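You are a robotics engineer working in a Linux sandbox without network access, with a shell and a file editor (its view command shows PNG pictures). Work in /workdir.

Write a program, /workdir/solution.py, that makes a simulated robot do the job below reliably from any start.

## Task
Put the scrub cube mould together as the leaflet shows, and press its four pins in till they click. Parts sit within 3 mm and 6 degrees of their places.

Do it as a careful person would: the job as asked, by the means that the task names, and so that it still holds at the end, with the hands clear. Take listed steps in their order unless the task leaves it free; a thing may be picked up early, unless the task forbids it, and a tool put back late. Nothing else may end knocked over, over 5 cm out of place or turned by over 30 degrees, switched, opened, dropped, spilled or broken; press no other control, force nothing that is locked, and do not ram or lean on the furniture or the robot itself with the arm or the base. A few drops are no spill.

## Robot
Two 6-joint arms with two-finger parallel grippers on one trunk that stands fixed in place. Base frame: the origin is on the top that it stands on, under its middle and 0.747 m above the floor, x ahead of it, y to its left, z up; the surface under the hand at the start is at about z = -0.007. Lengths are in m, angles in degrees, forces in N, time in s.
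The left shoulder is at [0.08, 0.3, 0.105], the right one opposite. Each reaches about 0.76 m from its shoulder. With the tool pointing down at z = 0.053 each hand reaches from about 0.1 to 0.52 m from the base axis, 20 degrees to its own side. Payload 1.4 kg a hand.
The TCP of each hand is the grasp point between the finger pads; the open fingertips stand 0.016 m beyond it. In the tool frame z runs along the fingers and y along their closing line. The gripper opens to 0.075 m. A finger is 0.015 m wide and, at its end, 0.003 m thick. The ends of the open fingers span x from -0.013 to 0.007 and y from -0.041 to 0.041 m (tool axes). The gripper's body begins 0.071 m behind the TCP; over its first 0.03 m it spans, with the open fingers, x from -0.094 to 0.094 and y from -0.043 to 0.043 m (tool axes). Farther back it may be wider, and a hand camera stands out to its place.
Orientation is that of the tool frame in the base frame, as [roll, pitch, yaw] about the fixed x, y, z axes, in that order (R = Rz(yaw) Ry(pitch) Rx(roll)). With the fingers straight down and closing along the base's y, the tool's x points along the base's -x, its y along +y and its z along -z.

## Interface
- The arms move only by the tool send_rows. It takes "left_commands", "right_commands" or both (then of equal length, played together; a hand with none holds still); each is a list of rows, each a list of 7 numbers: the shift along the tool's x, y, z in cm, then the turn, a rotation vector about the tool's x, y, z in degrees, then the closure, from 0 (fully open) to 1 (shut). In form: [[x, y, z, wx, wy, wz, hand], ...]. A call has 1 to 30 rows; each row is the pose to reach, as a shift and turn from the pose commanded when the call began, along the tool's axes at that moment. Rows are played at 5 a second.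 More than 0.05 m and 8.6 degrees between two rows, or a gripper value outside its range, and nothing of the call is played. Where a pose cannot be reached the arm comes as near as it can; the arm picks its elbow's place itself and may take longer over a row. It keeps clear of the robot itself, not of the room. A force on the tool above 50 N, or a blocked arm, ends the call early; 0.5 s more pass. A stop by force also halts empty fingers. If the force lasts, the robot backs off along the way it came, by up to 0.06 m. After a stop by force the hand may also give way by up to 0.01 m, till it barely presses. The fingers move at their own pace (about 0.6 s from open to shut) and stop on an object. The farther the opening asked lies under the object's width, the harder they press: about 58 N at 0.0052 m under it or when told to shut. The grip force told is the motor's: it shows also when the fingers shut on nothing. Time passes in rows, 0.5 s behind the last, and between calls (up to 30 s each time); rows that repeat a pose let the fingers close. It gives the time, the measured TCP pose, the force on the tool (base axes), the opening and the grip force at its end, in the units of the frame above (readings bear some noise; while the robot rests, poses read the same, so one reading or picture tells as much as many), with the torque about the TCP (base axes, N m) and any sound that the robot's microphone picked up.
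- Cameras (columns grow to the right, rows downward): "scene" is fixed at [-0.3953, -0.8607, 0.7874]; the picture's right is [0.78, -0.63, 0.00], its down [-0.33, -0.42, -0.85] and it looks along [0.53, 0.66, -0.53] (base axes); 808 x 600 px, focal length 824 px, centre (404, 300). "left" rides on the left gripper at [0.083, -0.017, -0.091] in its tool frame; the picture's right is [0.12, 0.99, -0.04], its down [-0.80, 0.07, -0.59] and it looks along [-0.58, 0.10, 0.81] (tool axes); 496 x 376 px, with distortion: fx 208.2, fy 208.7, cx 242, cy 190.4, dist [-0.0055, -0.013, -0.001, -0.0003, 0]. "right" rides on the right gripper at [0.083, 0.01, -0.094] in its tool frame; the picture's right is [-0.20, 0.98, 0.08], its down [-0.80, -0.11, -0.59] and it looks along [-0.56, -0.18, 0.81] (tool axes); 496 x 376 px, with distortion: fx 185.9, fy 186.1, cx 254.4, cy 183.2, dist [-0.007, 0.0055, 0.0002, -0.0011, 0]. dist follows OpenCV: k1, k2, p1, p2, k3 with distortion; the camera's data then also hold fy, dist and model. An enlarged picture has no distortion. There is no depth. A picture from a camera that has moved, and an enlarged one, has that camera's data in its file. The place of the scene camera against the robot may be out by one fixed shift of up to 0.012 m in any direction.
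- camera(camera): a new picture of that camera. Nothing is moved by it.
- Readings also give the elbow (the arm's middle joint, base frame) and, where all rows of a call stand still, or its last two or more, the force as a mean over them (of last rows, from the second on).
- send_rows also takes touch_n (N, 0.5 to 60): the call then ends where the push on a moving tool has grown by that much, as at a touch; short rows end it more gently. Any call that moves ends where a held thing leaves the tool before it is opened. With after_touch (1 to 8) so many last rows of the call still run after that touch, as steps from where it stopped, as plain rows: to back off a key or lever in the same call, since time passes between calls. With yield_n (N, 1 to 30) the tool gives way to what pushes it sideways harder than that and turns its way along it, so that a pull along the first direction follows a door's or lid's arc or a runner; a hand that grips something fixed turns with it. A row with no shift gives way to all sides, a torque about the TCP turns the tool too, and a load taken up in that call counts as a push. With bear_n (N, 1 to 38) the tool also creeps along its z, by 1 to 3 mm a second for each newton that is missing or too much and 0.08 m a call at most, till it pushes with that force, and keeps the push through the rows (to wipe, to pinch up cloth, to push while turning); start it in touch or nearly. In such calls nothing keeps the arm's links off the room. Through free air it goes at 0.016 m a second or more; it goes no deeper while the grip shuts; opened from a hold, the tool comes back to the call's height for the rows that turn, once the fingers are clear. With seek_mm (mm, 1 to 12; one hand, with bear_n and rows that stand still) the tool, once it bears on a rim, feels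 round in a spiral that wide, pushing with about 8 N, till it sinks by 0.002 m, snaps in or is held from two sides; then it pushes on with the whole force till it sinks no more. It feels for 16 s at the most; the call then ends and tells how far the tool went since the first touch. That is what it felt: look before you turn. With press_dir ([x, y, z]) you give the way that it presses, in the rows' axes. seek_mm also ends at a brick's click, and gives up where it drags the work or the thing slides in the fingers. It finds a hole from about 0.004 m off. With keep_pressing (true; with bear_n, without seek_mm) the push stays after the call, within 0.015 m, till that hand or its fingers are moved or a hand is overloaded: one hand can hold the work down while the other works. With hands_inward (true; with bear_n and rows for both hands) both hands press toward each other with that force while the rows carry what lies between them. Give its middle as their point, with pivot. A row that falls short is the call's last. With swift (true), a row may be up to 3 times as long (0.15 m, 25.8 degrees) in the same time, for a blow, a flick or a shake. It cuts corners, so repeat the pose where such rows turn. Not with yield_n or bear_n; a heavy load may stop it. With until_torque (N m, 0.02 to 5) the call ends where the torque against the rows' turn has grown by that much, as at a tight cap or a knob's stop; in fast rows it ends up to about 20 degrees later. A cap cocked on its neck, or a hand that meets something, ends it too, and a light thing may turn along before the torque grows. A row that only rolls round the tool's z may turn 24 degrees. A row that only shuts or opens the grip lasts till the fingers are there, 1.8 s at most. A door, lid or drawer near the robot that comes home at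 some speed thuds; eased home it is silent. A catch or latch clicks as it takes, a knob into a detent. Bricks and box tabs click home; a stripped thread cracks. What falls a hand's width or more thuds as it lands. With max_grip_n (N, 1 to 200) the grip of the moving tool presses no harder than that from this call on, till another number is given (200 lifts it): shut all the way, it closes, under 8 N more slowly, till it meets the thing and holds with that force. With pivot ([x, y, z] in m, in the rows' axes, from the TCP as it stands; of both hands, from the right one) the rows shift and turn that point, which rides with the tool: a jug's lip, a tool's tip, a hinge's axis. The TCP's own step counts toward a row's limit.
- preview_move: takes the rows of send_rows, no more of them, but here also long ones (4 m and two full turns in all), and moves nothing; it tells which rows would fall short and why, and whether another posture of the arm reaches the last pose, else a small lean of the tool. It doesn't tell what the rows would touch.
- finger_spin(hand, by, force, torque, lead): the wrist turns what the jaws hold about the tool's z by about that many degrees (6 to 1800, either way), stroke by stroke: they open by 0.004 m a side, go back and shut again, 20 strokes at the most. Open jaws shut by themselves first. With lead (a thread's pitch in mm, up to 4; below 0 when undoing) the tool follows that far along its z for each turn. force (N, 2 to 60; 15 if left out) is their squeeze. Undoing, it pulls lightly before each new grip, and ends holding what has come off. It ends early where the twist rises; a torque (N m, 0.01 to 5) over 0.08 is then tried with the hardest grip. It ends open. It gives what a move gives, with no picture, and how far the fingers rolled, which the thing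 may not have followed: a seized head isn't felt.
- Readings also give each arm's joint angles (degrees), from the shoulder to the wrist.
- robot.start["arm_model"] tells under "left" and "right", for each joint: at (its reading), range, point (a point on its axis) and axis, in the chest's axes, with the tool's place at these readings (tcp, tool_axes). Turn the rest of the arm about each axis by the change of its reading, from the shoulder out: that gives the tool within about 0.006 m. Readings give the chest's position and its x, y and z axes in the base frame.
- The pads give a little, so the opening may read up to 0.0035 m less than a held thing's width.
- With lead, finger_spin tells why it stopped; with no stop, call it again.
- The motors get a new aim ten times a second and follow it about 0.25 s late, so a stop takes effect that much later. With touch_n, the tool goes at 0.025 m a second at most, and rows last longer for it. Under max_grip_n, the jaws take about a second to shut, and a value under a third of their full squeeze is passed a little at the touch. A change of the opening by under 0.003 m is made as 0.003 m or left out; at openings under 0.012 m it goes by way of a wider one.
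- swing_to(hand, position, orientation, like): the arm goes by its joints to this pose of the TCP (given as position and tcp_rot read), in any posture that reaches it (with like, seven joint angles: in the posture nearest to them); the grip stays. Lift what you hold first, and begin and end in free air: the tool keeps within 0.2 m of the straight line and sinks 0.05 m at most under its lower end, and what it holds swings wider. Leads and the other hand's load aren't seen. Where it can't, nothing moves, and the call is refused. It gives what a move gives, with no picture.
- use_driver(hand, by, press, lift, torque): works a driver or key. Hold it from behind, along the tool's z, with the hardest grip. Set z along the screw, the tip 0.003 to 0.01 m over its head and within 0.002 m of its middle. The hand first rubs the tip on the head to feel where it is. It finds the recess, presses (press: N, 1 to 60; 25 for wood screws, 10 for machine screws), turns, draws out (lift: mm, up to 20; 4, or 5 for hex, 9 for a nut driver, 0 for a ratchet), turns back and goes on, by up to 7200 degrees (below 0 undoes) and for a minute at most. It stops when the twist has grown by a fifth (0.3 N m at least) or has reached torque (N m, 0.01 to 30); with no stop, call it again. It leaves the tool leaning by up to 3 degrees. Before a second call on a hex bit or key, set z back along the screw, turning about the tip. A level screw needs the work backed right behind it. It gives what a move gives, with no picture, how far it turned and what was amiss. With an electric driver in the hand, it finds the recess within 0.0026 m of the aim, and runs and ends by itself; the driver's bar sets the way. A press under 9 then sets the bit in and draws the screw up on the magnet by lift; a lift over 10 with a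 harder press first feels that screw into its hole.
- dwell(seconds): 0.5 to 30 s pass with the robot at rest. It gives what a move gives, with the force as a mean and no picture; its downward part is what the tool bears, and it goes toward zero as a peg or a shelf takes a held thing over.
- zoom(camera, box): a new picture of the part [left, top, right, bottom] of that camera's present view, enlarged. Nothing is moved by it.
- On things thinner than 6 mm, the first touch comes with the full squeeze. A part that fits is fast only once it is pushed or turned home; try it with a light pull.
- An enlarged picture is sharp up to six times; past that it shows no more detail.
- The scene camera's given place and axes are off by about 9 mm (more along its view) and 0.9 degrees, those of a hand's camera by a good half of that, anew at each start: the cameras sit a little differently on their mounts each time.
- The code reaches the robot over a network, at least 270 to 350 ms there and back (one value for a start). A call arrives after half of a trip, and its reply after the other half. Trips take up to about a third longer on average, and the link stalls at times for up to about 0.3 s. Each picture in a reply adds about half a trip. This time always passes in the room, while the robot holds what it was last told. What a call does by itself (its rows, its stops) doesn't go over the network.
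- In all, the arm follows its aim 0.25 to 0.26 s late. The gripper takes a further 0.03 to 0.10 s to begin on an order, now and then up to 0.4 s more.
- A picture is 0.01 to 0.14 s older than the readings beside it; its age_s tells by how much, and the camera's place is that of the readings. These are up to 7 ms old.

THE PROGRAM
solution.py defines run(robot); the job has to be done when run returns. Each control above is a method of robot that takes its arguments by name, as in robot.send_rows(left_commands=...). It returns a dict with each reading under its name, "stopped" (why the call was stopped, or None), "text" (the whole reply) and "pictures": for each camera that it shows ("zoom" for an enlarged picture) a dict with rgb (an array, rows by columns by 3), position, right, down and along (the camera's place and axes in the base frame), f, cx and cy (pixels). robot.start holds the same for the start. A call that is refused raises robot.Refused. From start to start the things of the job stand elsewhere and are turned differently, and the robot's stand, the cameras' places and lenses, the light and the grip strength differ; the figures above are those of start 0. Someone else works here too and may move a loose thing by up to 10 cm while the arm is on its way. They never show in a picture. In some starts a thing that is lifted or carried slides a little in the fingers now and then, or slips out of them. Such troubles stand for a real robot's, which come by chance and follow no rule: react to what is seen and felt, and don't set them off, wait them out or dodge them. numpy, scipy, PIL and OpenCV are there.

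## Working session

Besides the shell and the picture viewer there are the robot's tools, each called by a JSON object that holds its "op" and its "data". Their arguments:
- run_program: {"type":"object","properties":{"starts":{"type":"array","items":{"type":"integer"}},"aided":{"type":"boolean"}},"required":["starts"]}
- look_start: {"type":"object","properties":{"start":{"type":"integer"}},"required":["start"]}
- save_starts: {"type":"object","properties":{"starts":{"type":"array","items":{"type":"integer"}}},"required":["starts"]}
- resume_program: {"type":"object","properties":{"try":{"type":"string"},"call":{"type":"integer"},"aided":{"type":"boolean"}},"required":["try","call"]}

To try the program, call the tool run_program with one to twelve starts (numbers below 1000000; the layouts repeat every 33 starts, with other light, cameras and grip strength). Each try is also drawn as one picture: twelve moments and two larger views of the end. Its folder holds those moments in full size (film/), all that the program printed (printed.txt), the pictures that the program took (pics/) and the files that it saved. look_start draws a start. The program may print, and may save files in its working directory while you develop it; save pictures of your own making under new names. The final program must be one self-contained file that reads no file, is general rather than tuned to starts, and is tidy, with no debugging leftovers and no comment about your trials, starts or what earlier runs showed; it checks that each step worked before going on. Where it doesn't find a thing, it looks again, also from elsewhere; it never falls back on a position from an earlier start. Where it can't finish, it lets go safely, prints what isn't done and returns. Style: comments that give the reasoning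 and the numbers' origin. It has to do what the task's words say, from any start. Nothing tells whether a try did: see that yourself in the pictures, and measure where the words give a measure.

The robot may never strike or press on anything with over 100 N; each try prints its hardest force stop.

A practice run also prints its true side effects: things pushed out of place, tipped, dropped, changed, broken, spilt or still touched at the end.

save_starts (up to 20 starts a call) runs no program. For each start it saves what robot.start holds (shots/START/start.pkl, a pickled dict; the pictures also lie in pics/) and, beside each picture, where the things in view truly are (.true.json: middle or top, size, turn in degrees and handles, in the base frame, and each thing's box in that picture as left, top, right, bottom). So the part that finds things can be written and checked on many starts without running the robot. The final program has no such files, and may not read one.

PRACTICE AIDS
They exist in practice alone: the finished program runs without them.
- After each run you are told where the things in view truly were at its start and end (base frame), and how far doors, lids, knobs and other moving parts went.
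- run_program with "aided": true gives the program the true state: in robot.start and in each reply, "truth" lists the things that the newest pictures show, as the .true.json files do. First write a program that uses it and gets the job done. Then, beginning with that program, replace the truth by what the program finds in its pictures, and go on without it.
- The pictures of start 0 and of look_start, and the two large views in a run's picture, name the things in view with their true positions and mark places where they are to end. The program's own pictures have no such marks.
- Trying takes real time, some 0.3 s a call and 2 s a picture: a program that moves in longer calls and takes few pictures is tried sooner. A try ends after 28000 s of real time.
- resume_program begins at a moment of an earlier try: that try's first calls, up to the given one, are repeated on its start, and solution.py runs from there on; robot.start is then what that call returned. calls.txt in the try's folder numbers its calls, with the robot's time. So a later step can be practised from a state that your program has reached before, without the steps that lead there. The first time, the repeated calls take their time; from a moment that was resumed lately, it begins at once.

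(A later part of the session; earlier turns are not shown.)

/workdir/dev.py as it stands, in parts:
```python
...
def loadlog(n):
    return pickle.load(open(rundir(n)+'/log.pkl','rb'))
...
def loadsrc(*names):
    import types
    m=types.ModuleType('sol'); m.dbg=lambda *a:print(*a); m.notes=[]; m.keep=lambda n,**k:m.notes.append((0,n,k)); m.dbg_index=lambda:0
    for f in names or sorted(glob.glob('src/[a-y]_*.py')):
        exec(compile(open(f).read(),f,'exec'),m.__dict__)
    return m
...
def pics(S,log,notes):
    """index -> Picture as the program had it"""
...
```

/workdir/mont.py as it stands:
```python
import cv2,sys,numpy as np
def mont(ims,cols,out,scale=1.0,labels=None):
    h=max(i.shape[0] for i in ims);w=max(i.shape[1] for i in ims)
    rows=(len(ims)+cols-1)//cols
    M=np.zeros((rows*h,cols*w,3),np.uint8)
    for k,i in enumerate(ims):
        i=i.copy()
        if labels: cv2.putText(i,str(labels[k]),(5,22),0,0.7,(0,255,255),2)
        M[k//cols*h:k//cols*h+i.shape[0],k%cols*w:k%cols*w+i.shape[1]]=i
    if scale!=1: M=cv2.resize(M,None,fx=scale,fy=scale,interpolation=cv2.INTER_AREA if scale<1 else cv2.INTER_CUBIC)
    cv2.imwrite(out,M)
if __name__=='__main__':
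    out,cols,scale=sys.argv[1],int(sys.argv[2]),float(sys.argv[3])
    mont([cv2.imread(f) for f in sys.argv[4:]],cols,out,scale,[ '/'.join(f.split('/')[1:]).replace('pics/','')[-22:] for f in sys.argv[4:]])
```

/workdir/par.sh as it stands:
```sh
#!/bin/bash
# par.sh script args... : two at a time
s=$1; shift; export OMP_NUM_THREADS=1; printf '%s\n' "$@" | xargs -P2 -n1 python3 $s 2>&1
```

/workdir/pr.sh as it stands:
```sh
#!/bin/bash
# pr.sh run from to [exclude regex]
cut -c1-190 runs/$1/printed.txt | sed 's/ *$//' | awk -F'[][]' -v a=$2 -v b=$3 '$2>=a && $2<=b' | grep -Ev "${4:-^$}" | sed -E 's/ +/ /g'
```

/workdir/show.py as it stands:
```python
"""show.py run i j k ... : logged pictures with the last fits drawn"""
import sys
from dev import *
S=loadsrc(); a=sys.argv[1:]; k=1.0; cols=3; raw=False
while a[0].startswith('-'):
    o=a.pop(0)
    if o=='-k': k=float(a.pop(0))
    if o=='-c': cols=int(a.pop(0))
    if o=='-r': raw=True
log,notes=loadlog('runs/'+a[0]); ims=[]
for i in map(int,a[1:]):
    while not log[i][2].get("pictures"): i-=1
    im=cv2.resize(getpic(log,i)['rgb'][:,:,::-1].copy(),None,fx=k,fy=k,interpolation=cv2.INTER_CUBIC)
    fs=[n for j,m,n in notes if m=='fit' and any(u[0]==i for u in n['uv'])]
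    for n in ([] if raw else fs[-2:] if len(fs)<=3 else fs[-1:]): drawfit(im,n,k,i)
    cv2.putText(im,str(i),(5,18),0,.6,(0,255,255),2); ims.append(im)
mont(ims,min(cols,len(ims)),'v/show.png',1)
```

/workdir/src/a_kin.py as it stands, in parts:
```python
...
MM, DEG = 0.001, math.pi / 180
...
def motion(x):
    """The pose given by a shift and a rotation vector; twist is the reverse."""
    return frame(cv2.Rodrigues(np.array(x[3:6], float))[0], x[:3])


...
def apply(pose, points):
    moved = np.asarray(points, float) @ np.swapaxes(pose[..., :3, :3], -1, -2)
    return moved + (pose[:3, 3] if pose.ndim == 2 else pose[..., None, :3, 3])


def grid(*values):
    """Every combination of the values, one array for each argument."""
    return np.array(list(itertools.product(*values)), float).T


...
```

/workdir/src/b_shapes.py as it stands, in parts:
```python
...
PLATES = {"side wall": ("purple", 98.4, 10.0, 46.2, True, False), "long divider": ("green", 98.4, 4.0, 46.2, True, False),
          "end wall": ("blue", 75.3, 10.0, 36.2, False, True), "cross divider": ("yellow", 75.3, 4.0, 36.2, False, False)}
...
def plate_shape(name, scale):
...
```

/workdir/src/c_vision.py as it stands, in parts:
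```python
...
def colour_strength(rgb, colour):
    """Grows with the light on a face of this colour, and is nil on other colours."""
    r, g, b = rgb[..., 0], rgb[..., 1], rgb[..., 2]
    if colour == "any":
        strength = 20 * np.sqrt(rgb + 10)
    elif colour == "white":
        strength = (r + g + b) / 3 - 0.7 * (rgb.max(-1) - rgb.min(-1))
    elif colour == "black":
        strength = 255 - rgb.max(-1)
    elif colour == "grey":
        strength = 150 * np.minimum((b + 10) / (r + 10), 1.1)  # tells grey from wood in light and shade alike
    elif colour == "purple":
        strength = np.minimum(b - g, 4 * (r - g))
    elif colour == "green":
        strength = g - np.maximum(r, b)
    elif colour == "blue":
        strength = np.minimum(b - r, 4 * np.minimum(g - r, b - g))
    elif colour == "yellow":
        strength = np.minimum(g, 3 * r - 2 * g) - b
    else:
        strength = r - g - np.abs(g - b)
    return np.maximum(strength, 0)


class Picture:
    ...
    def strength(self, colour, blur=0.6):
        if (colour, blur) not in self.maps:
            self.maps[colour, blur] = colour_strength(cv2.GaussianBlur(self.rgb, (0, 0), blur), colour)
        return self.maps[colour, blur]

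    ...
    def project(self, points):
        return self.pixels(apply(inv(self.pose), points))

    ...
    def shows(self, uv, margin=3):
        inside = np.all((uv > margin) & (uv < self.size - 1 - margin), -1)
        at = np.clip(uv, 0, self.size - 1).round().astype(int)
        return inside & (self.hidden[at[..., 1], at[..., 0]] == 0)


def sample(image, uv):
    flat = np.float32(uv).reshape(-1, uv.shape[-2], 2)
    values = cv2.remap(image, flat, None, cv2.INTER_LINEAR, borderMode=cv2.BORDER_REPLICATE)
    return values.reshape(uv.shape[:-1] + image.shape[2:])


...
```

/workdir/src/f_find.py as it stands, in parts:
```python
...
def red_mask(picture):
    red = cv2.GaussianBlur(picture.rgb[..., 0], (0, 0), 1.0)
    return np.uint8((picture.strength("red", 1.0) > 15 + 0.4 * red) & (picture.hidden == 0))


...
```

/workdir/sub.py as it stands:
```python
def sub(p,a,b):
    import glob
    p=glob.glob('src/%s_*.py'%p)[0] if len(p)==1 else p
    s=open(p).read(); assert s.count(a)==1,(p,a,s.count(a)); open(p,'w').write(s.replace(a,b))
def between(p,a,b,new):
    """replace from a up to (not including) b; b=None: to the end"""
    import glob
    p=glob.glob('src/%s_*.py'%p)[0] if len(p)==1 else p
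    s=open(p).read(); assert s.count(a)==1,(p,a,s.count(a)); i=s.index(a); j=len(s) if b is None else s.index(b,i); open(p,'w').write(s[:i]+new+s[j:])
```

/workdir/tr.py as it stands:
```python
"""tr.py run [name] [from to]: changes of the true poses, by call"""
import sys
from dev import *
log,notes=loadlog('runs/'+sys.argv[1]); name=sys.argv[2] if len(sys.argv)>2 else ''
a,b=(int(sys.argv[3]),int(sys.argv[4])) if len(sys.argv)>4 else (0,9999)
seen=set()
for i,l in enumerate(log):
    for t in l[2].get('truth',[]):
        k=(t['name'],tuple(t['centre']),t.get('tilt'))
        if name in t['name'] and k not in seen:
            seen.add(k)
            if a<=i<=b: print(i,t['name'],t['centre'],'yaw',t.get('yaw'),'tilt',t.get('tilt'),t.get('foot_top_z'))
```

```bash
cd /workdir; cat sumr.sh; ./sumr.sh 027 110 | head -120
```

```text
#!/bin/bash
for d in $(ls -d runs/$1_* | sort -V); do echo "== $d"; grep -E "SETBACK|STOP|CRASH|INJECT|OFFER|SHOVE|TRAY|Error|[Dd]one|slid |^wall |no base" $d/printed.txt | cut -c1-${2:-170} | sed 's/ *$//'; done
== runs/027_start22
[53] SETBACK the side wall isn't where it was
[132] SETBACK the long divider isn't where it was
[343] TRAY moved [-13.52  -0.68  -0.92   0.05   0.01   0.35]
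[513] SETBACK the pin isn't where it was
[526] TRAY moved [13.53 -0.82 -0.54  0.16 -0.3  -0.16]
[535] SETBACK no arm can take the pin from where it is
[546] TRAY moved [-16.46   1.76  -2.07   0.16   0.16   0.03]
[554] SETBACK no arm can take the pin from where it is
[573] SETBACK no arm can take the pin from where it is
[590] SETBACK no arm can take the pin from where it is
[601] TRAY moved [ 9.72 -0.21 -2.23  0.23  0.19 -0.09]
[603] TRAY moved [-12.43   1.36  -2.59   0.36   0.25   0.43]
[608] SETBACK no arm can take the pin from where it is
[625] SETBACK no arm can take the pin from where it is
[641] SETBACK no arm can take the pin from where it is
[661] SETBACK no arm can take the pin from where it is
[678] SETBACK no arm can take the pin from where it is
Not done, as no arm can take the pin from where it is. Not in place: 1 x pin.
wall 2197 cpu 239 calls 680
== runs/027_start23
Done: the mould is together and its four pins are home.
wall 1938 cpu 165 calls 552
== runs/027_start24
[339] SETBACK no pin is to be seen
[387] SETBACK no pin is to be seen
[445] SETBACK no pin is to be seen
[502] SETBACK no pin is to be seen
[561] SETBACK no pin is to be seen
[621] TRAY moved [ 0.93  8.07  0.44 -0.66  0.52 -0.67]
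[626] SETBACK no pin is to be seen
[643] TRAY moved [-1.6  -9.34 -0.3   0.28  0.35  0.32]
[688] SETBACK no pin is to be seen
[756] SETBACK no pin is to be seen
[832] SETBACK no pin is to be seen
[899] SETBACK no pin is to be seen
Not done, as no pin is to be seen. Not in place: 4 x pin.
wall 2505 cpu 131 calls 902
== runs/027_start25
[198] slid [-0.28 -0.26  0.62  0.09  0.35 -0.41] 0.65
Done: the mould is together and its four pins are home.
wall 2070 cpu 171 calls 634
== runs/027_start26
Done: the mould is together and its four pins are home.
wall 1719 cpu 91 calls 522
== runs/027_start28
[281] slid [ 0.39 -0.45 -1.87  0.04 -0.81 -0.1 ] 0.77
Done: the mould is together and its four pins are home.
wall 2020 cpu 144 calls 554
== runs/027_start30
[334] SETBACK no arm can take the pin from where it is
[356] SETBACK no arm can take the pin from where it is
[380] SETBACK no arm can take the pin from where it is
[429] SETBACK the pin isn't where it was
[438] TRAY moved [43.99 -1.45 -0.68  0.01  0.24 -0.37]
[546] SETBACK the pin isn't where it was
[555] TRAY moved [ 9.88 33.99 -0.49 -0.01  0.26 -6.26]
[633] SETBACK no arm can take the pin from where it is
[647] SETBACK no arm can take the pin from where it is
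[661] SETBACK no arm can take the pin from where it is
[675] SETBACK no arm can take the pin from where it is
[690] SETBACK no arm can take the pin from where it is
[702] SETBACK no arm can take the pin from where it is
[713] SETBACK no arm can take the pin from where it is
[727] SETBACK no arm can take the pin from where it is
[738] SETBACK no arm can take the pin from where it is
[752] SETBACK no arm can take the pin from where it is
Not done, as no arm can take the pin from where it is. Not in place: 1 x pin.
wall 2676 cpu 384 calls 755
== runs/027_start32
[230] slid [ 0.25 -0.03 -2.55  0.01 -1.02  0.09] 0.93
[358] TRAY moved [ 2.71 14.04 -0.3   0.04  0.12 -0.18]
[409] SETBACK no pin is to be seen
[417] TRAY moved [ -1.36 -14.58  -0.28  -0.04  -0.08  -0.16]
[520] SETBACK no pin is to be seen
[781] SETBACK no pin is to be seen
[852] SETBACK no pin is to be seen
[929] SETBACK no pin is to be seen
[992] SETBACK no pin is to be seen
[1058] SETBACK no pin is to be seen
[1164] SETBACK no pin is to be seen
[1256] SETBACK no pin is to be seen
[1353] SETBACK no pin is to be seen
[1441] SETBACK no pin is to be seen
[1530] SETBACK no pin is to be seen
Not done, as no pin is to be seen. Not in place: 3 x pin.
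wall 3910 cpu 205 calls 1533
== runs/027_start36
[166] slid [-0.89 -0.13 -3.75  0.13 -1.06 -0.16] 0.76
[453] SETBACK the fingers have met something beside the pin
[481] TRAY moved [-7.27 -0.95 -4.71  0.79  0.48 -0.2 ]
[661] TRAY moved [ 9.38  1.82 -1.06  0.17  0.51  0.15]
Done: the mould is together and its four pins are home.
wall 2434 cpu 169 calls 720
== runs/027_start37
[151] slid [ 0.08 -0.06  0.07  0.21  1.25  0.02] 0.90
Done: the mould is together and its four pins are home.
wall 2065 cpu 124 calls 599
== runs/027_start43
[194] SETBACK the long divider doesn't go in
[204] slid [-0.02  0.11  0.04 -0.08  1.31 -0.31] 0.73
[565] SETBACK the fingers haven't closed on the pin as they should
Done: the mould is together and its four pins are home.
wall 2063 cpu 132 calls 669
== runs/027_start46
[413] SETBACK the pin isn't where it was
Done: the mould is together and its four pins are home.
wall 2351 cpu 255 calls 681
```

```bash
cd /workdir && ./pr.sh 027_start24 275 345 | cut -c1-150 | head -40; python3 tr.py 027_start24 pin | head -30; python3 show.py -r -k 0.9 -c 4 027_start24 293 297 301 305 309 313 317 321
```

```text
[276] held [ 0.13 -0.02 -1.61 0.08 -0.56 -0.08] 0.82
[276] mould [ 0.03 0.35 -0.25 -0.04 0. -0.04] 0.91
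[276] steer [-1.51 0.29 2.22 -1.53 0.57 0.57]
[278] held [ 0.01 0.01 -1.38 0.09 -0.39 -0.09] 0.81
[278] mould [-0.12 -0.09 0.19 0.01 -0.01 0.04] 0.91
[278] steer [-1.28 1.05 0.66 -1.29 1.25 -0.08]
[280] held [-0.06 -0.01 -1.5 0.09 -0.34 -0.11] 0.83
[280] mould [ 0.36 -0.13 -0.11 0.02 -0.01 -0.07] 0.91
[280] steer [-0.38 0.54 -0.08 -0.38 0.65 -0.3 ]
[282] held [ 0.13 0.07 -1.11 0.04 -0.31 -0.1 ] 0.97
[282] mould [ 0.24 -0.19 0.22 -0.05 0.02 -0.11] 0.91
[282] at [ 0.92 0.7 0.63 0.91 0.53 -0.38] [-1.5 0.5 9.1]
[287] mould [ 0.82 0.17 -0.89 0.24 0.1 0.15] 0.92
[287] rises cross divider [-0.28 -0.37] 0.78
[339] SETBACK no pin is to be seen
[344] plate cross divider [281.69 175.32 15.44] -0.1 score 1.00 share 0.70
[344] plate cross divider [277.89 219.03 15.49] -0.1 score 1.00 share 0.92
[344] plate cross divider [276.96 260.17 15.77] -0.1 score 0.75 share 0.77
[344] find mould [ 0.71 -0.13 0.19 -0.33 -0.19 0.04] [0.87 0.87 0.13 0.06 0.87 0.45 0.3 ]
0 locking pin [0.234, 0.487, 0.014] yaw -5.0 tilt 90 [0.001, 0.026]
0 locking pin [0.187, 0.5, 0.034] yaw -102.0 tilt 8 [0.006, 0.062]
0 locking pin [0.131, 0.494, 0.008] yaw -33.0 tilt 90 [-0.004, 0.021]
0 locking pin [0.206, 0.393, 0.035] yaw -90.0 tilt 0 [0.008, 0.062]
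82 locking pin [0.187, 0.5, 0.034] yaw -101.0 tilt 9 [0.006, 0.062]
83 locking pin [0.186, 0.5, 0.034] yaw -101.0 tilt 10 [0.006, 0.062]
111 locking pin [0.165, 0.514, 0.014] yaw -154.0 tilt 97 [-0.001, 0.028]
111 locking pin [0.102, 0.503, 0.009] yaw 154.0 tilt 90 [-0.002, 0.019]
112 locking pin [0.166, 0.512, 0.012] yaw 180.0 tilt 100 [-0.003, 0.028]
112 locking pin [0.127, 0.697, -0.726] yaw -64.0 tilt 74 [-0.746, -0.706]
113 locking pin [0.128, 0.688, -0.731] yaw -25.0 tilt 88 [-0.742, -0.721]
114 locking pin [0.129, 0.681, -0.731] yaw 101.0 tilt 90 [-0.745, -0.718]
140 locking pin [0.166, 0.513, 0.012] yaw 180.0 tilt 100 [-0.003, 0.028]
```

View /workdir/v/show.png

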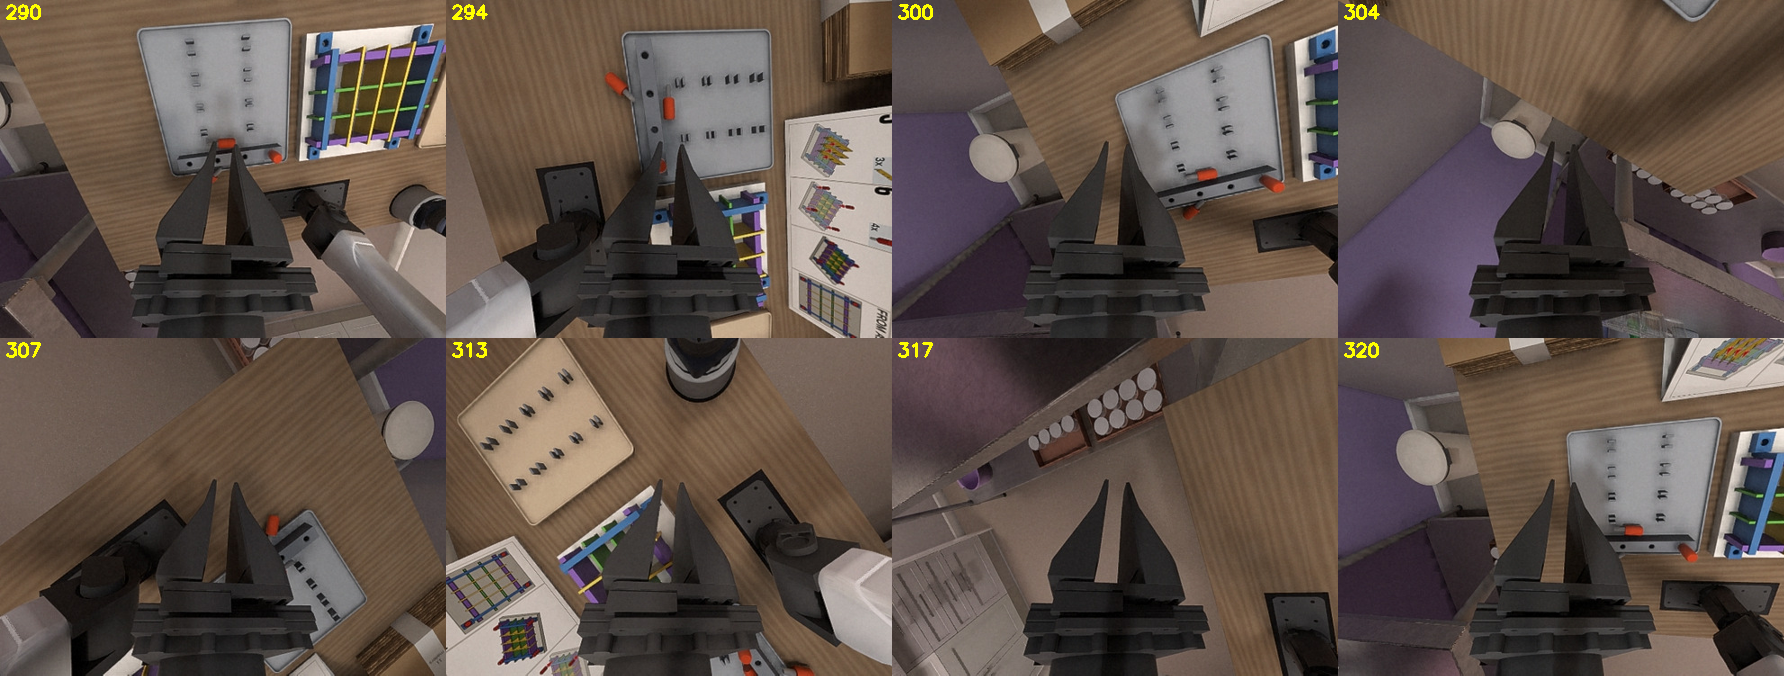

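```bash
cd /workdir && ./pr.sh 027_start24 70 114 "held|mould|plate" | cut -c1-150; python3 tr.py 027_start24 "side tray" 0 140; python3 show.py -r -k 1.1 -c 3 027_start24 46 103 105 108 110 113; cat dev.py
```

```text
[71] at [-0.59 0.1 0. -0.59 0.01 -0.1 ] [ 1. -4.8 6.1]
[76] rises side wall [ 0.21 -0.24] 0.86
[76] MOVE side wall left -0.0 [381.92 475.18 1.99] lean 0 w 10 [0. 0.] [ 0. 66.46 -10.5 ] [-0. -0.01 -1. ]
[78] refit [-2.55 -0.88 -0.52 -0.08 0.26 -0.1 ] 0.84
[80] refit [-0.41 0.3 0.14 -0.09 0.12 0.07] 0.88
[80] steer [ 0.98 -0.62 0.91]
[81] straddle over 29 away 0.0 [-0.01 -0.86 -1.19] [-4.1 -2.5 -0.7]
[81] steer [-0.01 -0.86 -1.19]
[82] gripped 10.200000000000001 [ 0.05 -0.78 -0.99 0.1 -0.23 -0.18]
[84] DELIVER -0.0
[89] steer [-1.71 -0.54 1.55 -0.47 -0.55 2.91]
[91] steer [-0.77 -0.87 -0.37 0.3 -0.88 0.55]
[93] steer [ 2. -1.2 -1.03 -0.94 -1.16 0.94]
[95] steer [ 0.34 -0.18 -0.73 -0.69 -0.17 -0.43]
[97] at [-0.48 -0.06 0.29 -0.47 -0.39 0.41] [ 2.3 -2.4 4.9]
[102] rises side wall [-0.08 -0.59] 0.84
[102] MOVE long divider left -0.0 [290.68 475.21 1.54] lean 0 w 4 [0. 0.] [ 0. -21.1 -10.5] [-0. 0. -1.]
[104] refit [-2.07 -1.26 0.62 -0.03 0.18 -0.19] 0.89
[106] refit [ 0.58 -0.9 0.25 -0.05 0.08 -0.19] 0.88
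[106] steer [-2.73 -0.47 0.98]
[107] steer [-1.76 -0.39 0.01]
[108] steer [-0.01 0.42 -1.01]
[109] straddle over 29 away 0.0 [ 3.22 1.57 -0.71] [2.6 1.6 2.2]
[109] steer [ 3.22 1.57 -0.71]
[110] steer [ 0.3 0.58 -2.05]
[111] gripped 3.5999999999999996 [-0.31 -0.32 -2.14 -0.09 0.19 0.04]
[113] DELIVER -0.0
0 mould side tray [0.298, 0.471, 0.014] yaw -90.0 tilt 0 [-0.001, 0.029]
import sys,json,pickle,glob,cv2,numpy as np
sys.path.insert(0,'src')
from mont import mont
np.set_printoptions(precision=4,suppress=True,linewidth=200)
def loadpic(path):
    d=json.load(open(path+'.json')); d={k:(np.array(v) if isinstance(v,list) else v) for k,v in d.items()}
    d['rgb']=cv2.imread(path+'.png')[:,:,::-1].copy(); return d
def rundir(n):
    return glob.glob('runs/%03d_*'%int(n))[0] if str(n).isdigit() else n
def loadlog(n):
    return pickle.load(open(rundir(n)+'/log.pkl','rb'))
def dec(p):
    p=dict(p); p['rgb']=cv2.imdecode(np.frombuffer(p['rgb'],np.uint8),1)[:,:,::-1].copy(); return p
def getpic(log,i):
    return dec(list(log[i][2]['pictures'].values())[0])
def loadsrc(*names):
    import types
    m=types.ModuleType('sol'); m.dbg=lambda *a:print(*a); m.notes=[]; m.keep=lambda n,**k:m.notes.append((0,n,k)); m.dbg_index=lambda:0
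    for f in names or sorted(glob.glob('src/[a-y]_*.py')):
        exec(compile(open(f).read(),f,'exec'),m.__dict__)
    return m
def drawol(im,o,k=1):
    for uv,f in zip(o.uv,getattr(o,'found',np.ones(len(o.uv),bool))):
        cv2.circle(im,tuple(np.int32(((uv+0.5)*k-0.5)*16)),10,(0,255,0) if f else (0,0,255),-1,cv2.LINE_AA,4)
def bgr(p,k=1):
    return cv2.resize(np.clip(p.rgb,0,255).astype(np.uint8)[:,:,::-1],None,fx=k,fy=k,interpolation=cv2.INTER_CUBIC)
class Replay:
    """a fake robot that hands out logged pictures"""
    def __init__(s,log):
        s.log=log; s.start=dict(log[0][2]); s.start['pictures']={k:dec(v) for k,v in s.start['pictures'].items()}
    def zoom(s,**k): return {'pictures':{'zoom':getpic(s.log,s.i)}}
    def look(s,arm,i):
        j=i
        while 'left_position' not in s.log[j][2]: j-=1
        arm.read(s.log[j][2]); s.i=i; p=arm.look(); p.index=i; return p
def truth(log,name,upto=None):
    for l in log[:upto][::-1] if upto else log:
        t=[t for t in l[2].get('truth',[]) if t['name']==name]
        if t: return t
def drawfit(im,note,k=1,index=None):
    for i,uv,found in note['uv']:
        if index is None or i==index:
            for p,f in zip(uv,found): cv2.circle(im,tuple(np.int32(((p+0.5)*k-0.5)*16)),10,(0,255,0) if f else (0,0,255),-1,cv2.LINE_AA,4)
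def pics(S,log,notes):
    """index -> Picture as the program had it"""
    out={}
    for i,n,k in notes:
        if n=='pic':
            p=S.Picture(getpic(log,i),k['gains']); p.pose=k['pose']; p.index=i; p.note=k
            if 'hidden' in k: p.hidden=np.unpackbits(k['hidden'])[:p.hidden.size].reshape(p.hidden.shape)
            else:
              for piece in S.gripper_pieces(k['width']): p.hide(S.apply(S.inv(k['mount']),piece),0.0015)
            out[i]=p
    return out
def alltruth(log):
    T={}
    for l in log:
        for t in l[2].get('truth',[]): T[t['name'],tuple(t['centre'])]=t
    return list(T.values())
def scatter(x,y,c=None,size=(520,420),equal=False,name=''):
    im=np.full((size[1],size[0],3),255,np.uint8); x,y=np.array(x,float),np.array(y,float)
    sx,sy=(size[0]-60)/np.ptp(x),(size[1]-50)/np.ptp(y)
    if equal: sx=sy=min(sx,sy)
    X=lambda v:int(45+(v-x.min())*sx); Y=lambda v:int(size[1]-30-(v-y.min())*sy)
    for v,f,h in((x,X,0),(y,Y,1)):
        st=10**np.floor(np.log10(np.ptp(v)/4)); st*=[m for m in(1,2,5,10) if np.ptp(v)/st/m<10][0]
        for t in np.arange(np.ceil(v.min()/st)*st,v.max(),st):
            cv2.line(im,*(((40,f(t)),(size[0],f(t))) if h else ((f(t),0),(f(t),size[1]-22))),(220,220,220)); cv2.putText(im,'%g'%round(t,6),(2,f(t)+4) if h else (f(t)-12,size[1]-8),0,.4,(0,0,0))
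    cs=cv2.applyColorMap(np.uint8((np.array(c)-np.min(c))/np.ptp(c)*255),cv2.COLORMAP_JET)[:,0] if c is not None else np.zeros((len(x),3))
    for a,b,k in zip(x,y,cs): cv2.circle(im,(X(a),Y(b)),3,k.tolist(),-1)
    cv2.putText(im,name+(' c %.3g..%.3g'%(np.min(c),np.max(c)) if c is not None else ''),(50,14),0,.45,(0,0,0)); return im
```

View /workdir/v/show.png

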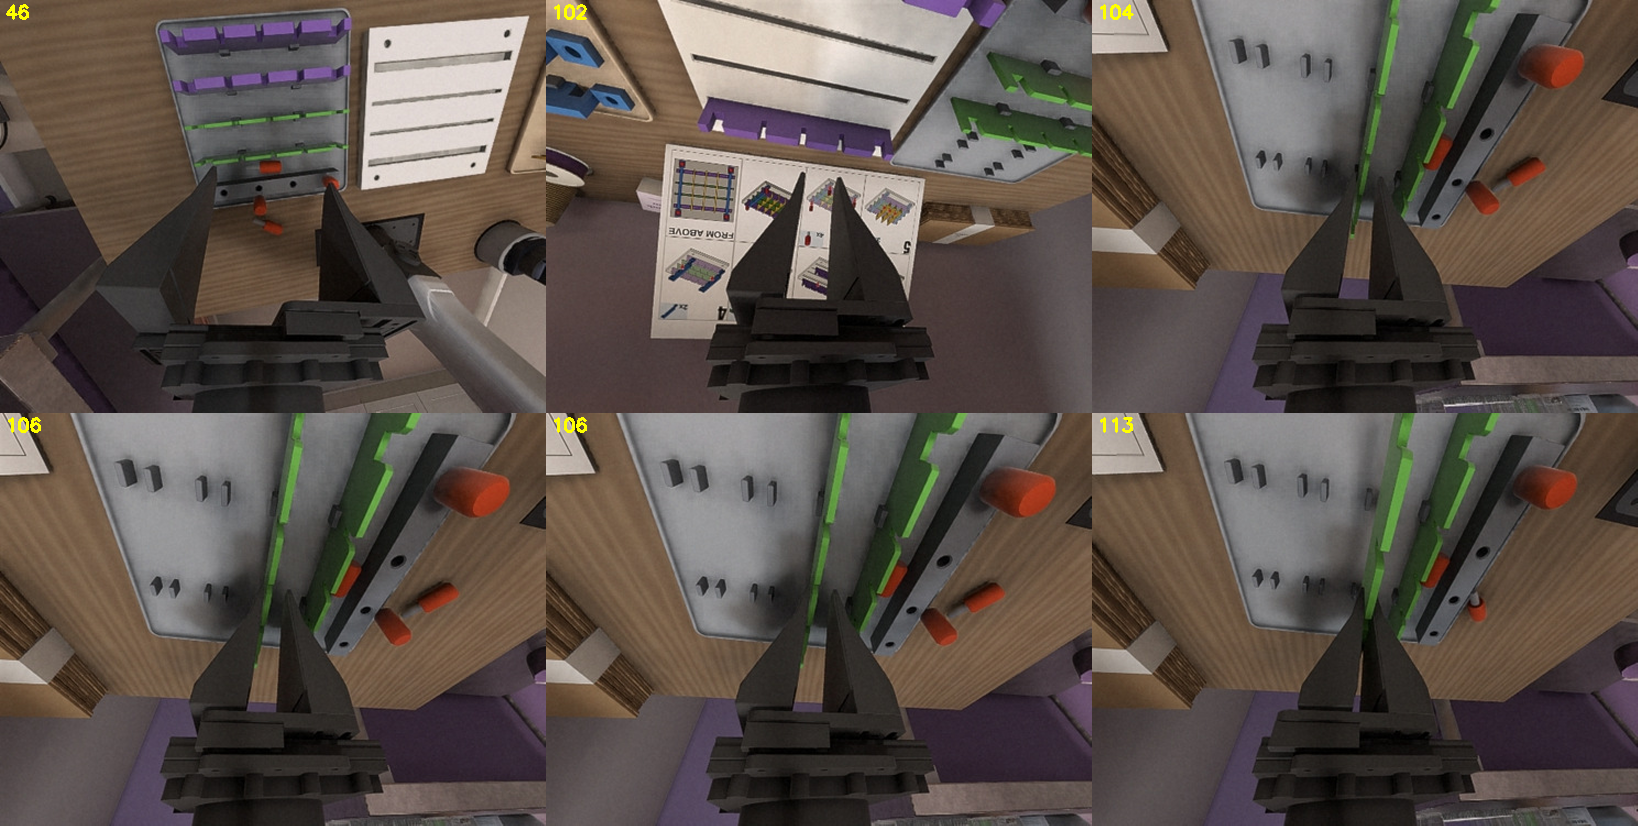

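```bash
cd /workdir && cat > exp/c1.py <<'E'
import sys,os; sys.path.insert(0,'.')
from dev import *
S=loadsrc()
for run in sys.argv[1:]:
    if not os.path.exists(run+'/log.pkl'): continue
    log,notes=loadlog(run)
    idx=[int(l[1:l.index(']')]) for l in open(run+'/printed.txt') if 'plate side wall' in l]
    if not idx: continue
    n=[(i,m,k) for i,m,k in notes if m=='pic' and i==idx[0]]
    if not n: continue
    p=pics(S,log,n)[idx[0]]
    np.savez('/tmp/col_%s.npz'%run.split('start')[1],rgb=p.rgb,hidden=p.hidden,gains=n[0][2]['gains'])
E
./par.sh exp/c1.py $(ls -d runs/01[5-9]* runs/02*) | tail -3; cat > exp/c2.py <<'E'
import glob,numpy as np,cv2
np.set_printoptions(precision=2,suppress=True,linewidth=200)
for f in sorted(glob.glob('/tmp/col_*.npz'),key=lambda f:int(f[9:-4])):
    d=np.load(f); rgb=cv2.GaussianBlur(d['rgb'],(0,0),1.0); hsv=cv2.cvtColor(rgb/255,cv2.COLOR_RGB2HSV); h=(hsv[...,0]+180)%360-180; s=hsv[...,1]; v=hsv[...,2]; ok=d['hidden']==0
    wood=ok&(abs(h-25)<30)&(s>.15)&(v>.2); ws=np.percentile(s[wood],[50,98]); pin=ok&(abs(h)<25)&(s>max(.62,ws[1]+.05))&(v>.25)
    print(f[9:-4],'pin',pin.sum(),np.median(rgb[pin],0).round(),'h',np.percentile(h[pin],[10,50,90]).round(),'s',np.percentile(s[pin],[50,90]),'| wood',np.median(rgb[wood],0).round(),np.percentile(h[wood],[5,50]).round(),ws)
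E
python3 exp/c2.py
```

```text
    return pickle.load(open(rundir(n)+'/log.pkl','rb'))
           ~~~~~~~~~~~^^^^^^^^^^^^^^^^^^^^^^^^^^^^^^^^^
EOFError: Ran out of input
0 pin 280 [148.  48.  51.] h [-3. -2. -1.] s [0.68 0.71] | wood [126.  99.  82.] [19. 22.] [0.36 0.48]
1 pin 337 [156.  48.  52.] h [-4. -3. -1.] s [0.7  0.72] | wood [150. 125.  66.] [27. 42.] [0.56 0.63]
2 pin 916 [159.  44.   4.] h [12. 14. 15.] s [0.97 0.99] | wood [148. 106.  86.] [16. 20.] [0.41 0.67]
3 pin 1021 [157.  41.  54.] h [-8. -7. -3.] s [0.75 0.77] | wood [127.  96.  73.] [23. 26.] [0.43 0.56]
4 pin 428 [129.  45.  41.] h [1. 3. 8.] s [0.68 0.71] | wood [103.  88.  57.] [26. 41.] [0.45 0.53]
5 pin 830 [158.  48.  38.] h [4. 5. 6.] s [0.76 0.8 ] | wood [166. 130. 120.] [ 9. 13.] [0.28 0.38]
6 pin 567 [118.  38.  16.] h [ 7. 12. 18.] s [0.87 0.93] | wood [112. 101.  66.] [40. 46.] [0.41 0.52]
7 pin 461 [130.  41.  21.] h [10. 11. 13.] s [0.84 0.88] | wood [119.  97.  68.] [33. 34.] [0.43 0.51]
8 pin 502 [120.  35.  31.] h [ 1.  3. 10.] s [0.75 0.8 ] | wood [137. 116.  85.] [33. 36.] [0.38 0.46]
9 pin 828 [156.  47.  24.] h [ 7.  9. 16.] s [0.85 0.89] | wood [153. 124.  80.] [19. 36.] [0.49 0.6 ]
10 pin 419 [162.  45.  58.] h [-7. -6. -4.] s [0.71 0.75] | wood [139. 111.  91.] [22. 25.] [0.35 0.41]
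11 pin 425 [174.  45.  52.] h [-4. -3. -3.] s [0.74 0.78] | wood [138. 109.  88.] [22. 25.] [0.36 0.42]
12 pin 598 [124.  45.  23.] h [10. 11. 16.] s [0.82 0.86] | wood [95. 85. 61.] [39. 41.] [0.36 0.47]
13 pin 310 [79. 23. 23.] h [-3. -1.  1.] s [0.71 0.76] | wood [139. 101.  87.] [13. 16.] [0.39 0.44]
14 pin 648 [133.  41.  41.] h [-1. -0.  5.] s [0.7  0.71] | wood [130. 116.  74.] [42. 45.] [0.43 0.51]
15 pin 676 [123.  42.  32.] h [5. 6. 7.] s [0.75 0.79] | wood [130. 100.  82.] [19. 22.] [0.37 0.45]
16 pin 486 [122.  34.  42.] h [-8. -7. -5.] s [0.74 0.77] | wood [118. 107.  79.] [35. 44.] [0.33 0.54]
17 pin 467 [112.  38.  23.] h [ 8.  9. 12.] s [0.85 0.92] | wood [128. 104.  83.] [24. 27.] [0.35 0.41]
18 pin 890 [145.  39.  30.] h [ 4.  5. 13.] s [0.8  0.83] | wood [128. 110.  65.] [39. 43.] [0.5 0.6]
19 pin 739 [141.  46.  43.] h [1. 2. 8.] s [0.71 0.72] | wood [120.  94.  62.] [20. 34.] [0.48 0.57]
20 pin 520 [142.  39.  53.] h [-11.  -9.  -7.] s [0.73 0.78] | wood [160. 139. 106.] [32. 37.] [0.33 0.38]
21 pin 581 [164.  45.  45.] h [-1. -0.  4.] s [0.73 0.75] | wood [125.  98.  84.] [17. 21.] [0.33 0.56]
22 pin 502 [129.  39.  35.] h [0. 1. 4.] s [0.72 0.75] | wood [111.  80.  62.] [20. 22.] [0.45 0.51]
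23 pin 540 [116.  30.  40.] h [-9. -8. -4.] s [0.77 0.81] | wood [118.  99.  74.] [29. 34.] [0.37 0.42]
24 pin 423 [98. 38. 20.] h [12. 13. 15.] s [0.81 0.85] | wood [97. 80. 65.] [17. 30.] [0.34 0.42]
25 pin 592 [144.  51.  34.] h [ 7.  8. 13.] s [0.77 0.79] | wood [122. 105.  52.] [43. 46.] [0.57 0.66]
26 pin 724 [167.  54.  13.] h [12. 13. 14.] s [0.92 0.98] | wood [175. 128. 114.] [11. 14.] [0.35 0.43]
27 pin 653 [117.  30.  22.] h [3. 5. 8.] s [0.82 0.88] | wood [149. 112.  93.] [18. 20.] [0.38 0.58]
28 pin 330 [167.  38.  40.] h [-2. -1. -0.] s [0.78 0.81] | wood [130. 108.  65.] [28. 38.] [0.51 0.58]
29 pin 551 [107.  38.  26.] h [ 8.  9. 10.] s [0.77 0.79] | wood [139. 103.  84.] [15. 20.] [0.41 0.48]
30 pin 358 [127.  39.  43.] h [-5. -3.  4.] s [0.71 0.75] | wood [152. 135.  91.] [30. 44.] [0.4 0.5]
31 pin 341 [104.  39.  29.] h [ 6.  8. 10.] s [0.74 0.78] | wood [101.  77.  56.] [26. 28.] [0.44 0.53]
32 pin 785 [134.  45.  15.] h [12. 15. 17.] s [0.88 0.94] | wood [136. 108.  85.] [23. 27.] [0.38 0.5 ]
36 pin 244 [104.  32.  28.] h [2. 3. 5.] s [0.75 0.8 ] | wood [113.  92.  77.] [21. 25.] [0.34 0.59]
37 pin 475 [103.  28.  23.] h [3. 4. 6.] s [0.78 0.81] | wood [109.  88.  76.] [17. 20.] [0.31 0.36]
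43 pin 505 [147.  43.  29.] h [ 4.  6. 15.] s [0.83 0.9 ] | wood [167. 131.  90.] [25. 31.] [0.47 0.54]
46 pin 229 [74. 26. 25.] h [-2. -0.  2.] s [0.69 0.74] | wood [155. 105.  94.] [ 8. 11.] [0.41 0.57]
```

```bash
cd /workdir && cat > exp/c3.py <<'E'
import sys,os; sys.path.insert(0,'.')
from dev import *
S=loadsrc(); MM=S.MM
for run in sys.argv[1:]:
    try: log,notes=loadlog(run)
    except Exception: continue
    st=[n for j,m,n in notes if m=='state']
    if not st: continue
    sc=st[-1]['job']['unit']/MM; sh={n:S.plate_shape(n,sc) for n in S.PLATES}; out={}
    fs=[n for j,m,n in notes if m=='fit' and n['members'][0][0]=='base' and len(n['members'])>1]
    for name in S.PLATES:
        cols=[]; use=[f for f in fs if any(a==name for a,_ in f['members'])]
        for f in use[::max(1,len(use)//6)]:
            i=f['uv'][0][0]; p=pics(S,log,[x for x in notes if x[0]==i and x[1]=='pic'])[i]
            for a,seat in f['members']:
                if a==name:
                    uv=p.project(S.apply(f['guess']@S.motion(f['x'])@seat,S.grid(np.linspace(-1,1,40)*sh[a].half_length,[0],[sh[a].height-2*MM]).T))
                    cols+=list(S.sample(p.rgb,uv)[p.shows(uv)])
        if cols: out[name]=np.array(cols)
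    if len(out)==4: pickle.dump(out,open('/tmp/pc_%s.pkl'%run.split('start')[1],'wb'))
E
./par.sh exp/c3.py $(ls -d runs/01[5-9]* runs/02*) | tail -3; cat > exp/c4.py <<'E'
import sys; sys.path.insert(0,'.')
from dev import *
S=loadsrc(); np.set_printoptions(precision=2)
for name in S.PLATES:
    rows=[]
    for f in glob.glob('/tmp/pc_*.pkl'):
        c=pickle.load(open(f,'rb'))[name]; hsv=cv2.cvtColor(np.float32(c[None])/255,cv2.COLOR_RGB2HSV)[0]
        rows.append((np.median(hsv[:,0]),np.median(hsv[:,1]),np.median(S.colour_strength(c,S.PLATES[name][0])/(c.max(1)+10))))
    print(name,' '.join('%.0f/%.2f:%.2f'%r for r in sorted(rows)))
E
python3 exp/c4.py
```

```text
side wall 228/0.53:0.00 259/0.49:0.43 260/0.49:0.46 261/0.52:0.48 261/0.48:0.42 262/0.49:0.42 263/0.50:0.45 264/0.49:0.41 264/0.49:0.30 264/0.45:0.42 265/0.51:0.40 265/0.49:0.33 266/0.48:0.41 266/0.49:0.41 266/0.54:0.50 267/0.51:0.45 267/0.48:0.39 267/0.52:0.46 267/0.53:0.44 268/0.46:0.43 268/0.49:0.44 269/0.53:0.47 269/0.49:0.43 270/0.48:0.41 271/0.51:0.43 271/0.48:0.34 272/0.54:0.46 272/0.52:0.48 273/0.50:0.46
long divider 101/0.56:0.00 103/0.49:0.29 105/0.48:0.00 105/0.53:0.13 105/0.59:0.34 105/0.53:0.00 106/0.53:0.09 106/0.53:0.01 106/0.55:0.00 108/0.53:0.33 108/0.50:0.32 109/0.46:0.34 109/0.47:0.30 109/0.49:0.23 110/0.49:0.02 111/0.46:0.00 112/0.44:0.00 112/0.45:0.26 112/0.48:0.00 113/0.49:0.00 114/0.49:0.33 114/0.46:0.30 115/0.42:0.30 116/0.43:0.36 116/0.52:0.32 120/0.41:0.33 122/0.46:0.39 181/0.55:0.00 223/0.50:0.00
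end wall 209/0.61:0.56 210/0.66:0.63 210/0.53:0.00 211/0.65:0.58 211/0.36:0.06 212/0.65:0.62 212/0.59:0.55 213/0.61:0.59 213/0.63:0.58 215/0.63:0.59 215/0.62:0.59 215/0.59:0.56 216/0.55:0.38 216/0.60:0.55 216/0.57:0.47 217/0.58:0.49 217/0.65:0.62 217/0.63:0.59 217/0.63:0.59 218/0.54:0.00 218/0.59:0.54 219/0.69:0.63 220/0.68:0.66 221/0.65:0.62 221/0.55:0.00 221/0.62:0.59 222/0.59:0.43 248/0.49:0.00 267/0.56:0.00
cross divider 47/0.52:0.22 47/0.62:0.37 49/0.55:0.43 51/0.61:0.50 51/0.65:0.52 52/0.67:0.54 52/0.57:0.23 53/0.50:0.39 53/0.60:0.47 53/0.46:0.29 53/0.52:0.14 53/0.56:0.38 54/0.59:0.20 54/0.53:0.39 56/0.52:0.00 56/0.50:0.43 56/0.57:0.38 57/0.47:0.19 57/0.63:0.54 58/0.63:0.56 58/0.54:0.47 59/0.56:0.50 59/0.51:0.12 66/0.52:0.03 66/0.59:0.16 71/0.47:0.08 90/0.49:0.00 268/0.45:0.00 271/0.55:0.00
```

```bash
cd /workdir && cat > _e.py <<'E'
from sub import *
sub('c','''        strength = r - g - np.abs(g - b)''','''        strength = r - 1.3 * np.maximum(g, b)''')
sub('f','''    red = cv2.GaussianBlur(picture.rgb[..., 0], (0, 0), 1.0)
    return np.uint8((picture.strength("red", 1.0) > 15 + 0.4 * red) & (picture.hidden == 0))''','''    # Green and blue are under 0.4 of the red on a pin, be it crimson or orange, and over 0.65 on wood; this parts them at 0.5.
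    red = cv2.GaussianBlur(picture.rgb[..., 0], (0, 0), 1.0)
    return np.uint8((picture.strength("red", 1.0) > 5 + 0.29 * red) & (picture.hidden == 0))''')
E
python3 _e.py; rm _e.py; grep -l "find_pins" exp/*.py; ./pr.sh 027_start32 330 780 "steer|held|mould|push|refit|plate" | cut -c1-150 | head -30
```

```text
exp/k20.py
[358] TRAY moved [ 2.71 14.04 -0.3 0.04 0.12 -0.18]
[409] SETBACK no pin is to be seen
[417] TRAY moved [ -1.36 -14.58 -0.28 -0.04 -0.08 -0.16]
[520] SETBACK no pin is to be seen
[606] pin [315.94 472.01 2.98] [-0.66 0.73 -0.17] [0.84 0.57] [0.9 0.57] miss 0.6
[639] MOVE pin left -16.8 [315.94 472.01 2.98] lean 66 w 17 [0. 0.] [79.49 84.26 33.93] [ 0.56 -0. -0.83]
[646] straddle over 22 away 0.0 [-0.69 0.3 1.75] [0.5 2.9 3. ]
[647] gripped 16.299999999999997 [-2.22 -1.55 1.47 -0.42 -0.03 -0.09]
[649] DELIVER -3.1
[671] at [-1.42 -0.38 3.41] [-1.2 3.6 4. ]
[672] deeper [-2.59 -0.83 -5.47] [-0.5 1.8 7.2]
[698] rises pin [-9.2] 0.86
```

```bash
cd /workdir && ./pr.sh 027_start22 340 560 "steer|held|mould|push|plate" | cut -c1-170; python3 tr.py 027_start22 pin | grep -v "tilt [0-9] " | head -30;  ./pr.sh 027_start22 44 56;  ./pr.sh 027_start22 124 134
```

```text
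[341] rises cross divider [ 0.06 -0.17] 0.93
[343] TRAY moved [-13.52 -0.68 -0.92 0.05 0.01 0.35]
[348] pin [190.36 339.24 0.28] [0.16 0.99 0. ] [0.93 0.65] [1.21 0.65] miss 0.1
[352] pin [223.41 282.53 28.58] [0.02 0. 1. ] [0.9 0.57] [ 0.01 -0.01] miss 0.1
[356] pin [241.25 223.54 34.34] [0.01 0. 1. ] [0.91 0.57] [ 0.02 -0.02] miss 0.4
[360] pin [235.4 176.51 32.34] [-0. -0.01 1. ] [0.92 0.54] [ 0.01 -0.01] miss 0.3
[360] MOVE pin right -1.5 [235.4 176.51 32.34] lean 30 w 17 [0. 0.] [77.85 82.51 33.23] [-0.51 0. -0.86]
[366] refit [ 3.65 1.36 3.91 -0.71 1.21 2.61] 0.94
[368] refit [ 1.63 -0.58 0.11 -0.13 0.01 1.65] 0.90
[370] straddle over 28 away 0.0 [ 0.85 -0.48 1.04] [-0.4 -0.7 1.4]
[371] gripped 15.6 [ 0.25 -0.23 0.63 0.33 -0.14 -0.19]
[373] DELIVER -0.0
[395] at [ 0.99 -0.74 1.04] [-1.1 -0.5 3.1]
[414] rises pin [-8.55] 0.93
[414] MOVE pin left -0.0 [223.41 282.53 28.58] lean 0 w 17 [0. 0.] [-77.85 -82.51 33.23] [ 0.02 0. -1. ]
[418] refit [ 2.02 0.37 0.24 -0.03 -0.06 1.01] 0.89
[420] refit [-0.06 0.04 0.06 -0.07 0.03 0.47] 0.92
[421] straddle over 26 away 0.0 [-1.7 -1.1 -0.27] [-0.5 0.4 0.8]
[424] gripped 15.2 [ 0.04 0.45 -1.62 -0.1 0.14 -0.13]
[426] DELIVER -0.0
[445] at [-0.05 0.42 -1.56] [-0.5 0.2 3.2]
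[465] rises pin [-7.98] 0.91
[465] MOVE pin left -0.0 [241.25 223.54 34.34] lean 0 w 17 [0. 0.] [ 77.85 -82.51 33.23] [ 0.01 0. -1. ]
[467] refit [-1.4 0.1 -0.56 0.12 -0.03 0.84] 0.89
[469] refit [-0.23 -0.23 -0.39 -0.09 0.06 0.18] 0.93
[471] straddle over 26 away 0.0 [-0.86 -0.07 -0.1 ] [1.4 0.5 1.6]
[472] gripped 15.6 [-1.4 -0.22 -0.86 -0.17 0.1 -0.07]
[474] DELIVER -0.0
[487] at [0.23 0.68 0.23] [-0.9 -0.2 2.2]
[509] rises pin [-8.54] 0.88
[509] MOVE pin left -8.0 [190.36 339.24 0.28] lean 58 w 17 [0. 0.] [-77.85 82.51 33.23] [ 0.53 -0. -0.85]
[513] refit [-7.32 9.85 0.06 0.03 -0.01 8.72] 0.07
[513] SETBACK the pin isn't where it was
[526] TRAY moved [13.53 -0.82 -0.54 0.16 -0.3 -0.16]
[530] pin [217.63 69.56 37. ] [-0. 0.01 1. ] [0.93 0.59] [ 0.02 -0.02] miss 0.3
[535] pin [109.63 377.58 2.26] [ 0.32 0.95 -0.01] [0.94 0.66] [1.2 0.66] miss 0.1
[535] SETBACK no arm can take the pin from where it is
[546] TRAY moved [-16.46 1.76 -2.07 0.16 0.16 0.03]
[554] pin [109.9 377.63 4.16] [ 0.32 0.95 -0.01] [0.96 0.65] [1.2 0.65] miss 0.3
[554] SETBACK no arm can take the pin from where it is
0 locking pin [0.2, 0.328, 0.004] yaw 170.0 tilt 90 [-0.005, 0.012]
512 locking pin [0.121, 0.367, 0.004] yaw 162.0 tilt 90 [-0.008, 0.016]
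[47] tips [ 2.14 -1.21 -7.24] 0.9891335039017604
[47] calib left [276.43 -18.58 11.97] -96.0 scale 0.9307 worst 2.8 [ 0.01 0.3 0.48 4.64 -1.45 0.78]
[49] plate side wall [383.32 234.74 -3.61] 84.1 score 0.71 share 0.86
[49] plate side wall [423.13 230.99 -3.35] 84.2 score 0.68 share 0.87
[49] plate long divider [303.17 242.22 -4.31] 84.5 score 0.78 share 0.87
[49] plate long divider [343.37 238.46 -4.41] 84.4 score 0.66 share 0.89
[49] MOVE side wall left -0.2 [383.32 234.74 -3.61] lean 0 w 9 [0. 0.] [-0. 59.09 -9.33] [-0. -0. -1.]
[53] refit [-14.34 1.07 -3.95 -0.21 0.02 3.34] 0.33
[53] SETBACK the side wall isn't where it was
[127] mould [-1.62 -1.64 1.6 -0.3 0.56 0.31] 0.91
[127] rises side wall [-0.07 -0.01] 0.85
[127] MOVE long divider left -19.7 [302.29 241.21 -4.04] lean 10 w 4 [0. 0.] [-0. 18.76 -9.33] [-0.17 0. -0.98]
[132] refit [ 9.51 -13.58 -0.23 -0.01 0.01 -0.05] 0.13
[132] SETBACK the long divider isn't where it was
```

```bash
cd /workdir && python3 show.py -k 1.1 -c 3 027_start22 53 132 343 513 534 535; cat > /tmp/q.py <<'E'
import pickle,sys,numpy as np
np.set_printoptions(precision=1,suppress=True,linewidth=200)
log,notes=pickle.load(open('runs/%s/log.pkl'%sys.argv[1],'rb'))
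for i in range(int(sys.argv[2]),int(sys.argv[3])+1):
    n,kw,r=log[i]
    for h in ('left','right'):
      if h+'_commands' in kw: print(i,h,len(kw[h+'_commands']),np.array(r[h+'_position'])*1000, r.get(h+'_force'), r.get(h+'_gripper_width'), r.get(h+'_joint angles'), r.get('heard',''))
E
cp /tmp/q.py rows.py; python3 rows.py 027_start22 508 513; ./pr.sh 027_start22 53 100 "steer|held|mould" | cut -c1-150;  ./pr.sh 027_start22 0 46
```

```text
508 right 6 [ 205.2 -149.3  147.4] [0.5, 0.8, 2.1] 0.0 [45.4, -21.6, 0.0, 116.6, 66.3, 84.8, -16.7] 
510 right 20 [ 121.6 -531.3  223.9] [1.1, 2.2, -4.7] 0.0 [-74.8, -20.2, 0.0, 100.1, 70.7, 89.8, -2.3] 
511 right 2 [ 121.6 -531.3  223.8] [0.9, 1.8, -1.8] 0.0 [-74.8, -20.2, 0.0, 100.1, 70.7, 89.7, -2.3] 
512 left 16 [190.2 366.1  53.9] [-0.7, -0.1, 1.6] 0.0266 [-50.3, 3.1, 0.0, 128.0, 71.1, 76.0, 24.7] 
[53] refit [-14.34 1.07 -3.95 -0.21 0.02 3.34] 0.33
[53] SETBACK the side wall isn't where it was
[66] plate side wall [382.47 233.59 -3.69] 84.0 score 0.71 share 0.87
[66] plate side wall [422.25 229.68 -3.44] 83.9 score 0.65 share 0.87
[66] plate long divider [302.29 241.21 -4.04] 84.2 score 0.81 share 0.88
[66] plate long divider [342.6 237.41 -4.51] 84.2 score 0.66 share 0.90
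[68] plate side wall [367.16 237.1 -6.59] 84.7 score 0.95 share 0.75
[68] plate side wall [407.15 233.1 -6.03] 84.7 score 0.79 share 0.85
[68] plate long divider [327.57 240.7 -5.51] 84.8 score 0.70 share 0.68
[68] plate long divider [286.61 244.5 -5.59] 84.8 score 0.66 share 0.87
[73] fallen side wall 0.77 [405.29 232.35 -5.3 ] [0. 0.02 1. ]
[73] MOVE side wall left -0.3 [405.29 232.35 -5.3 ] lean 0 w 9 [0. 0.] [-0. 59.09 -9.33] [ 0. -0.02 -1. ]
[76] refit [ 0.97 -1.02 -2.19 0.02 -0.16 -0.26] 0.89
[78] refit [-0.39 -0.19 0.32 0.1 -0.1 0.06] 0.87
[79] straddle over 29 away 0.0 [-0.34 -0.8 -0.1 ] [ 0.4 -0.1 1.2]
[80] gripped 8.7 [-0.42 -0.6 -0.1 -0.38 0.09 0.04]
[82] DELIVER -0.0
[92] at [ 0.25 0.49 -0.01 0.25 0.36 -0.02] [ 1.4 -3.3 4. ]
[100] rises side wall [-0.17 -0.37] 0.84
[100] MOVE side wall left -0.7 [367.16 237.1 -6.59] lean 0 w 9 [0. 0.] [ 0. -59.09 -9.33] [ 0. -0. -1.]
[24] tips [ 1.83 -0.26 -3.32] 0.9976060263397022
[24] calib right [306.34 -11.47 7.63] -94.6 scale 0.9362 worst 3.7 [ 0.02 -0.13 -0.02 -1.28 0.3 2. ]
```

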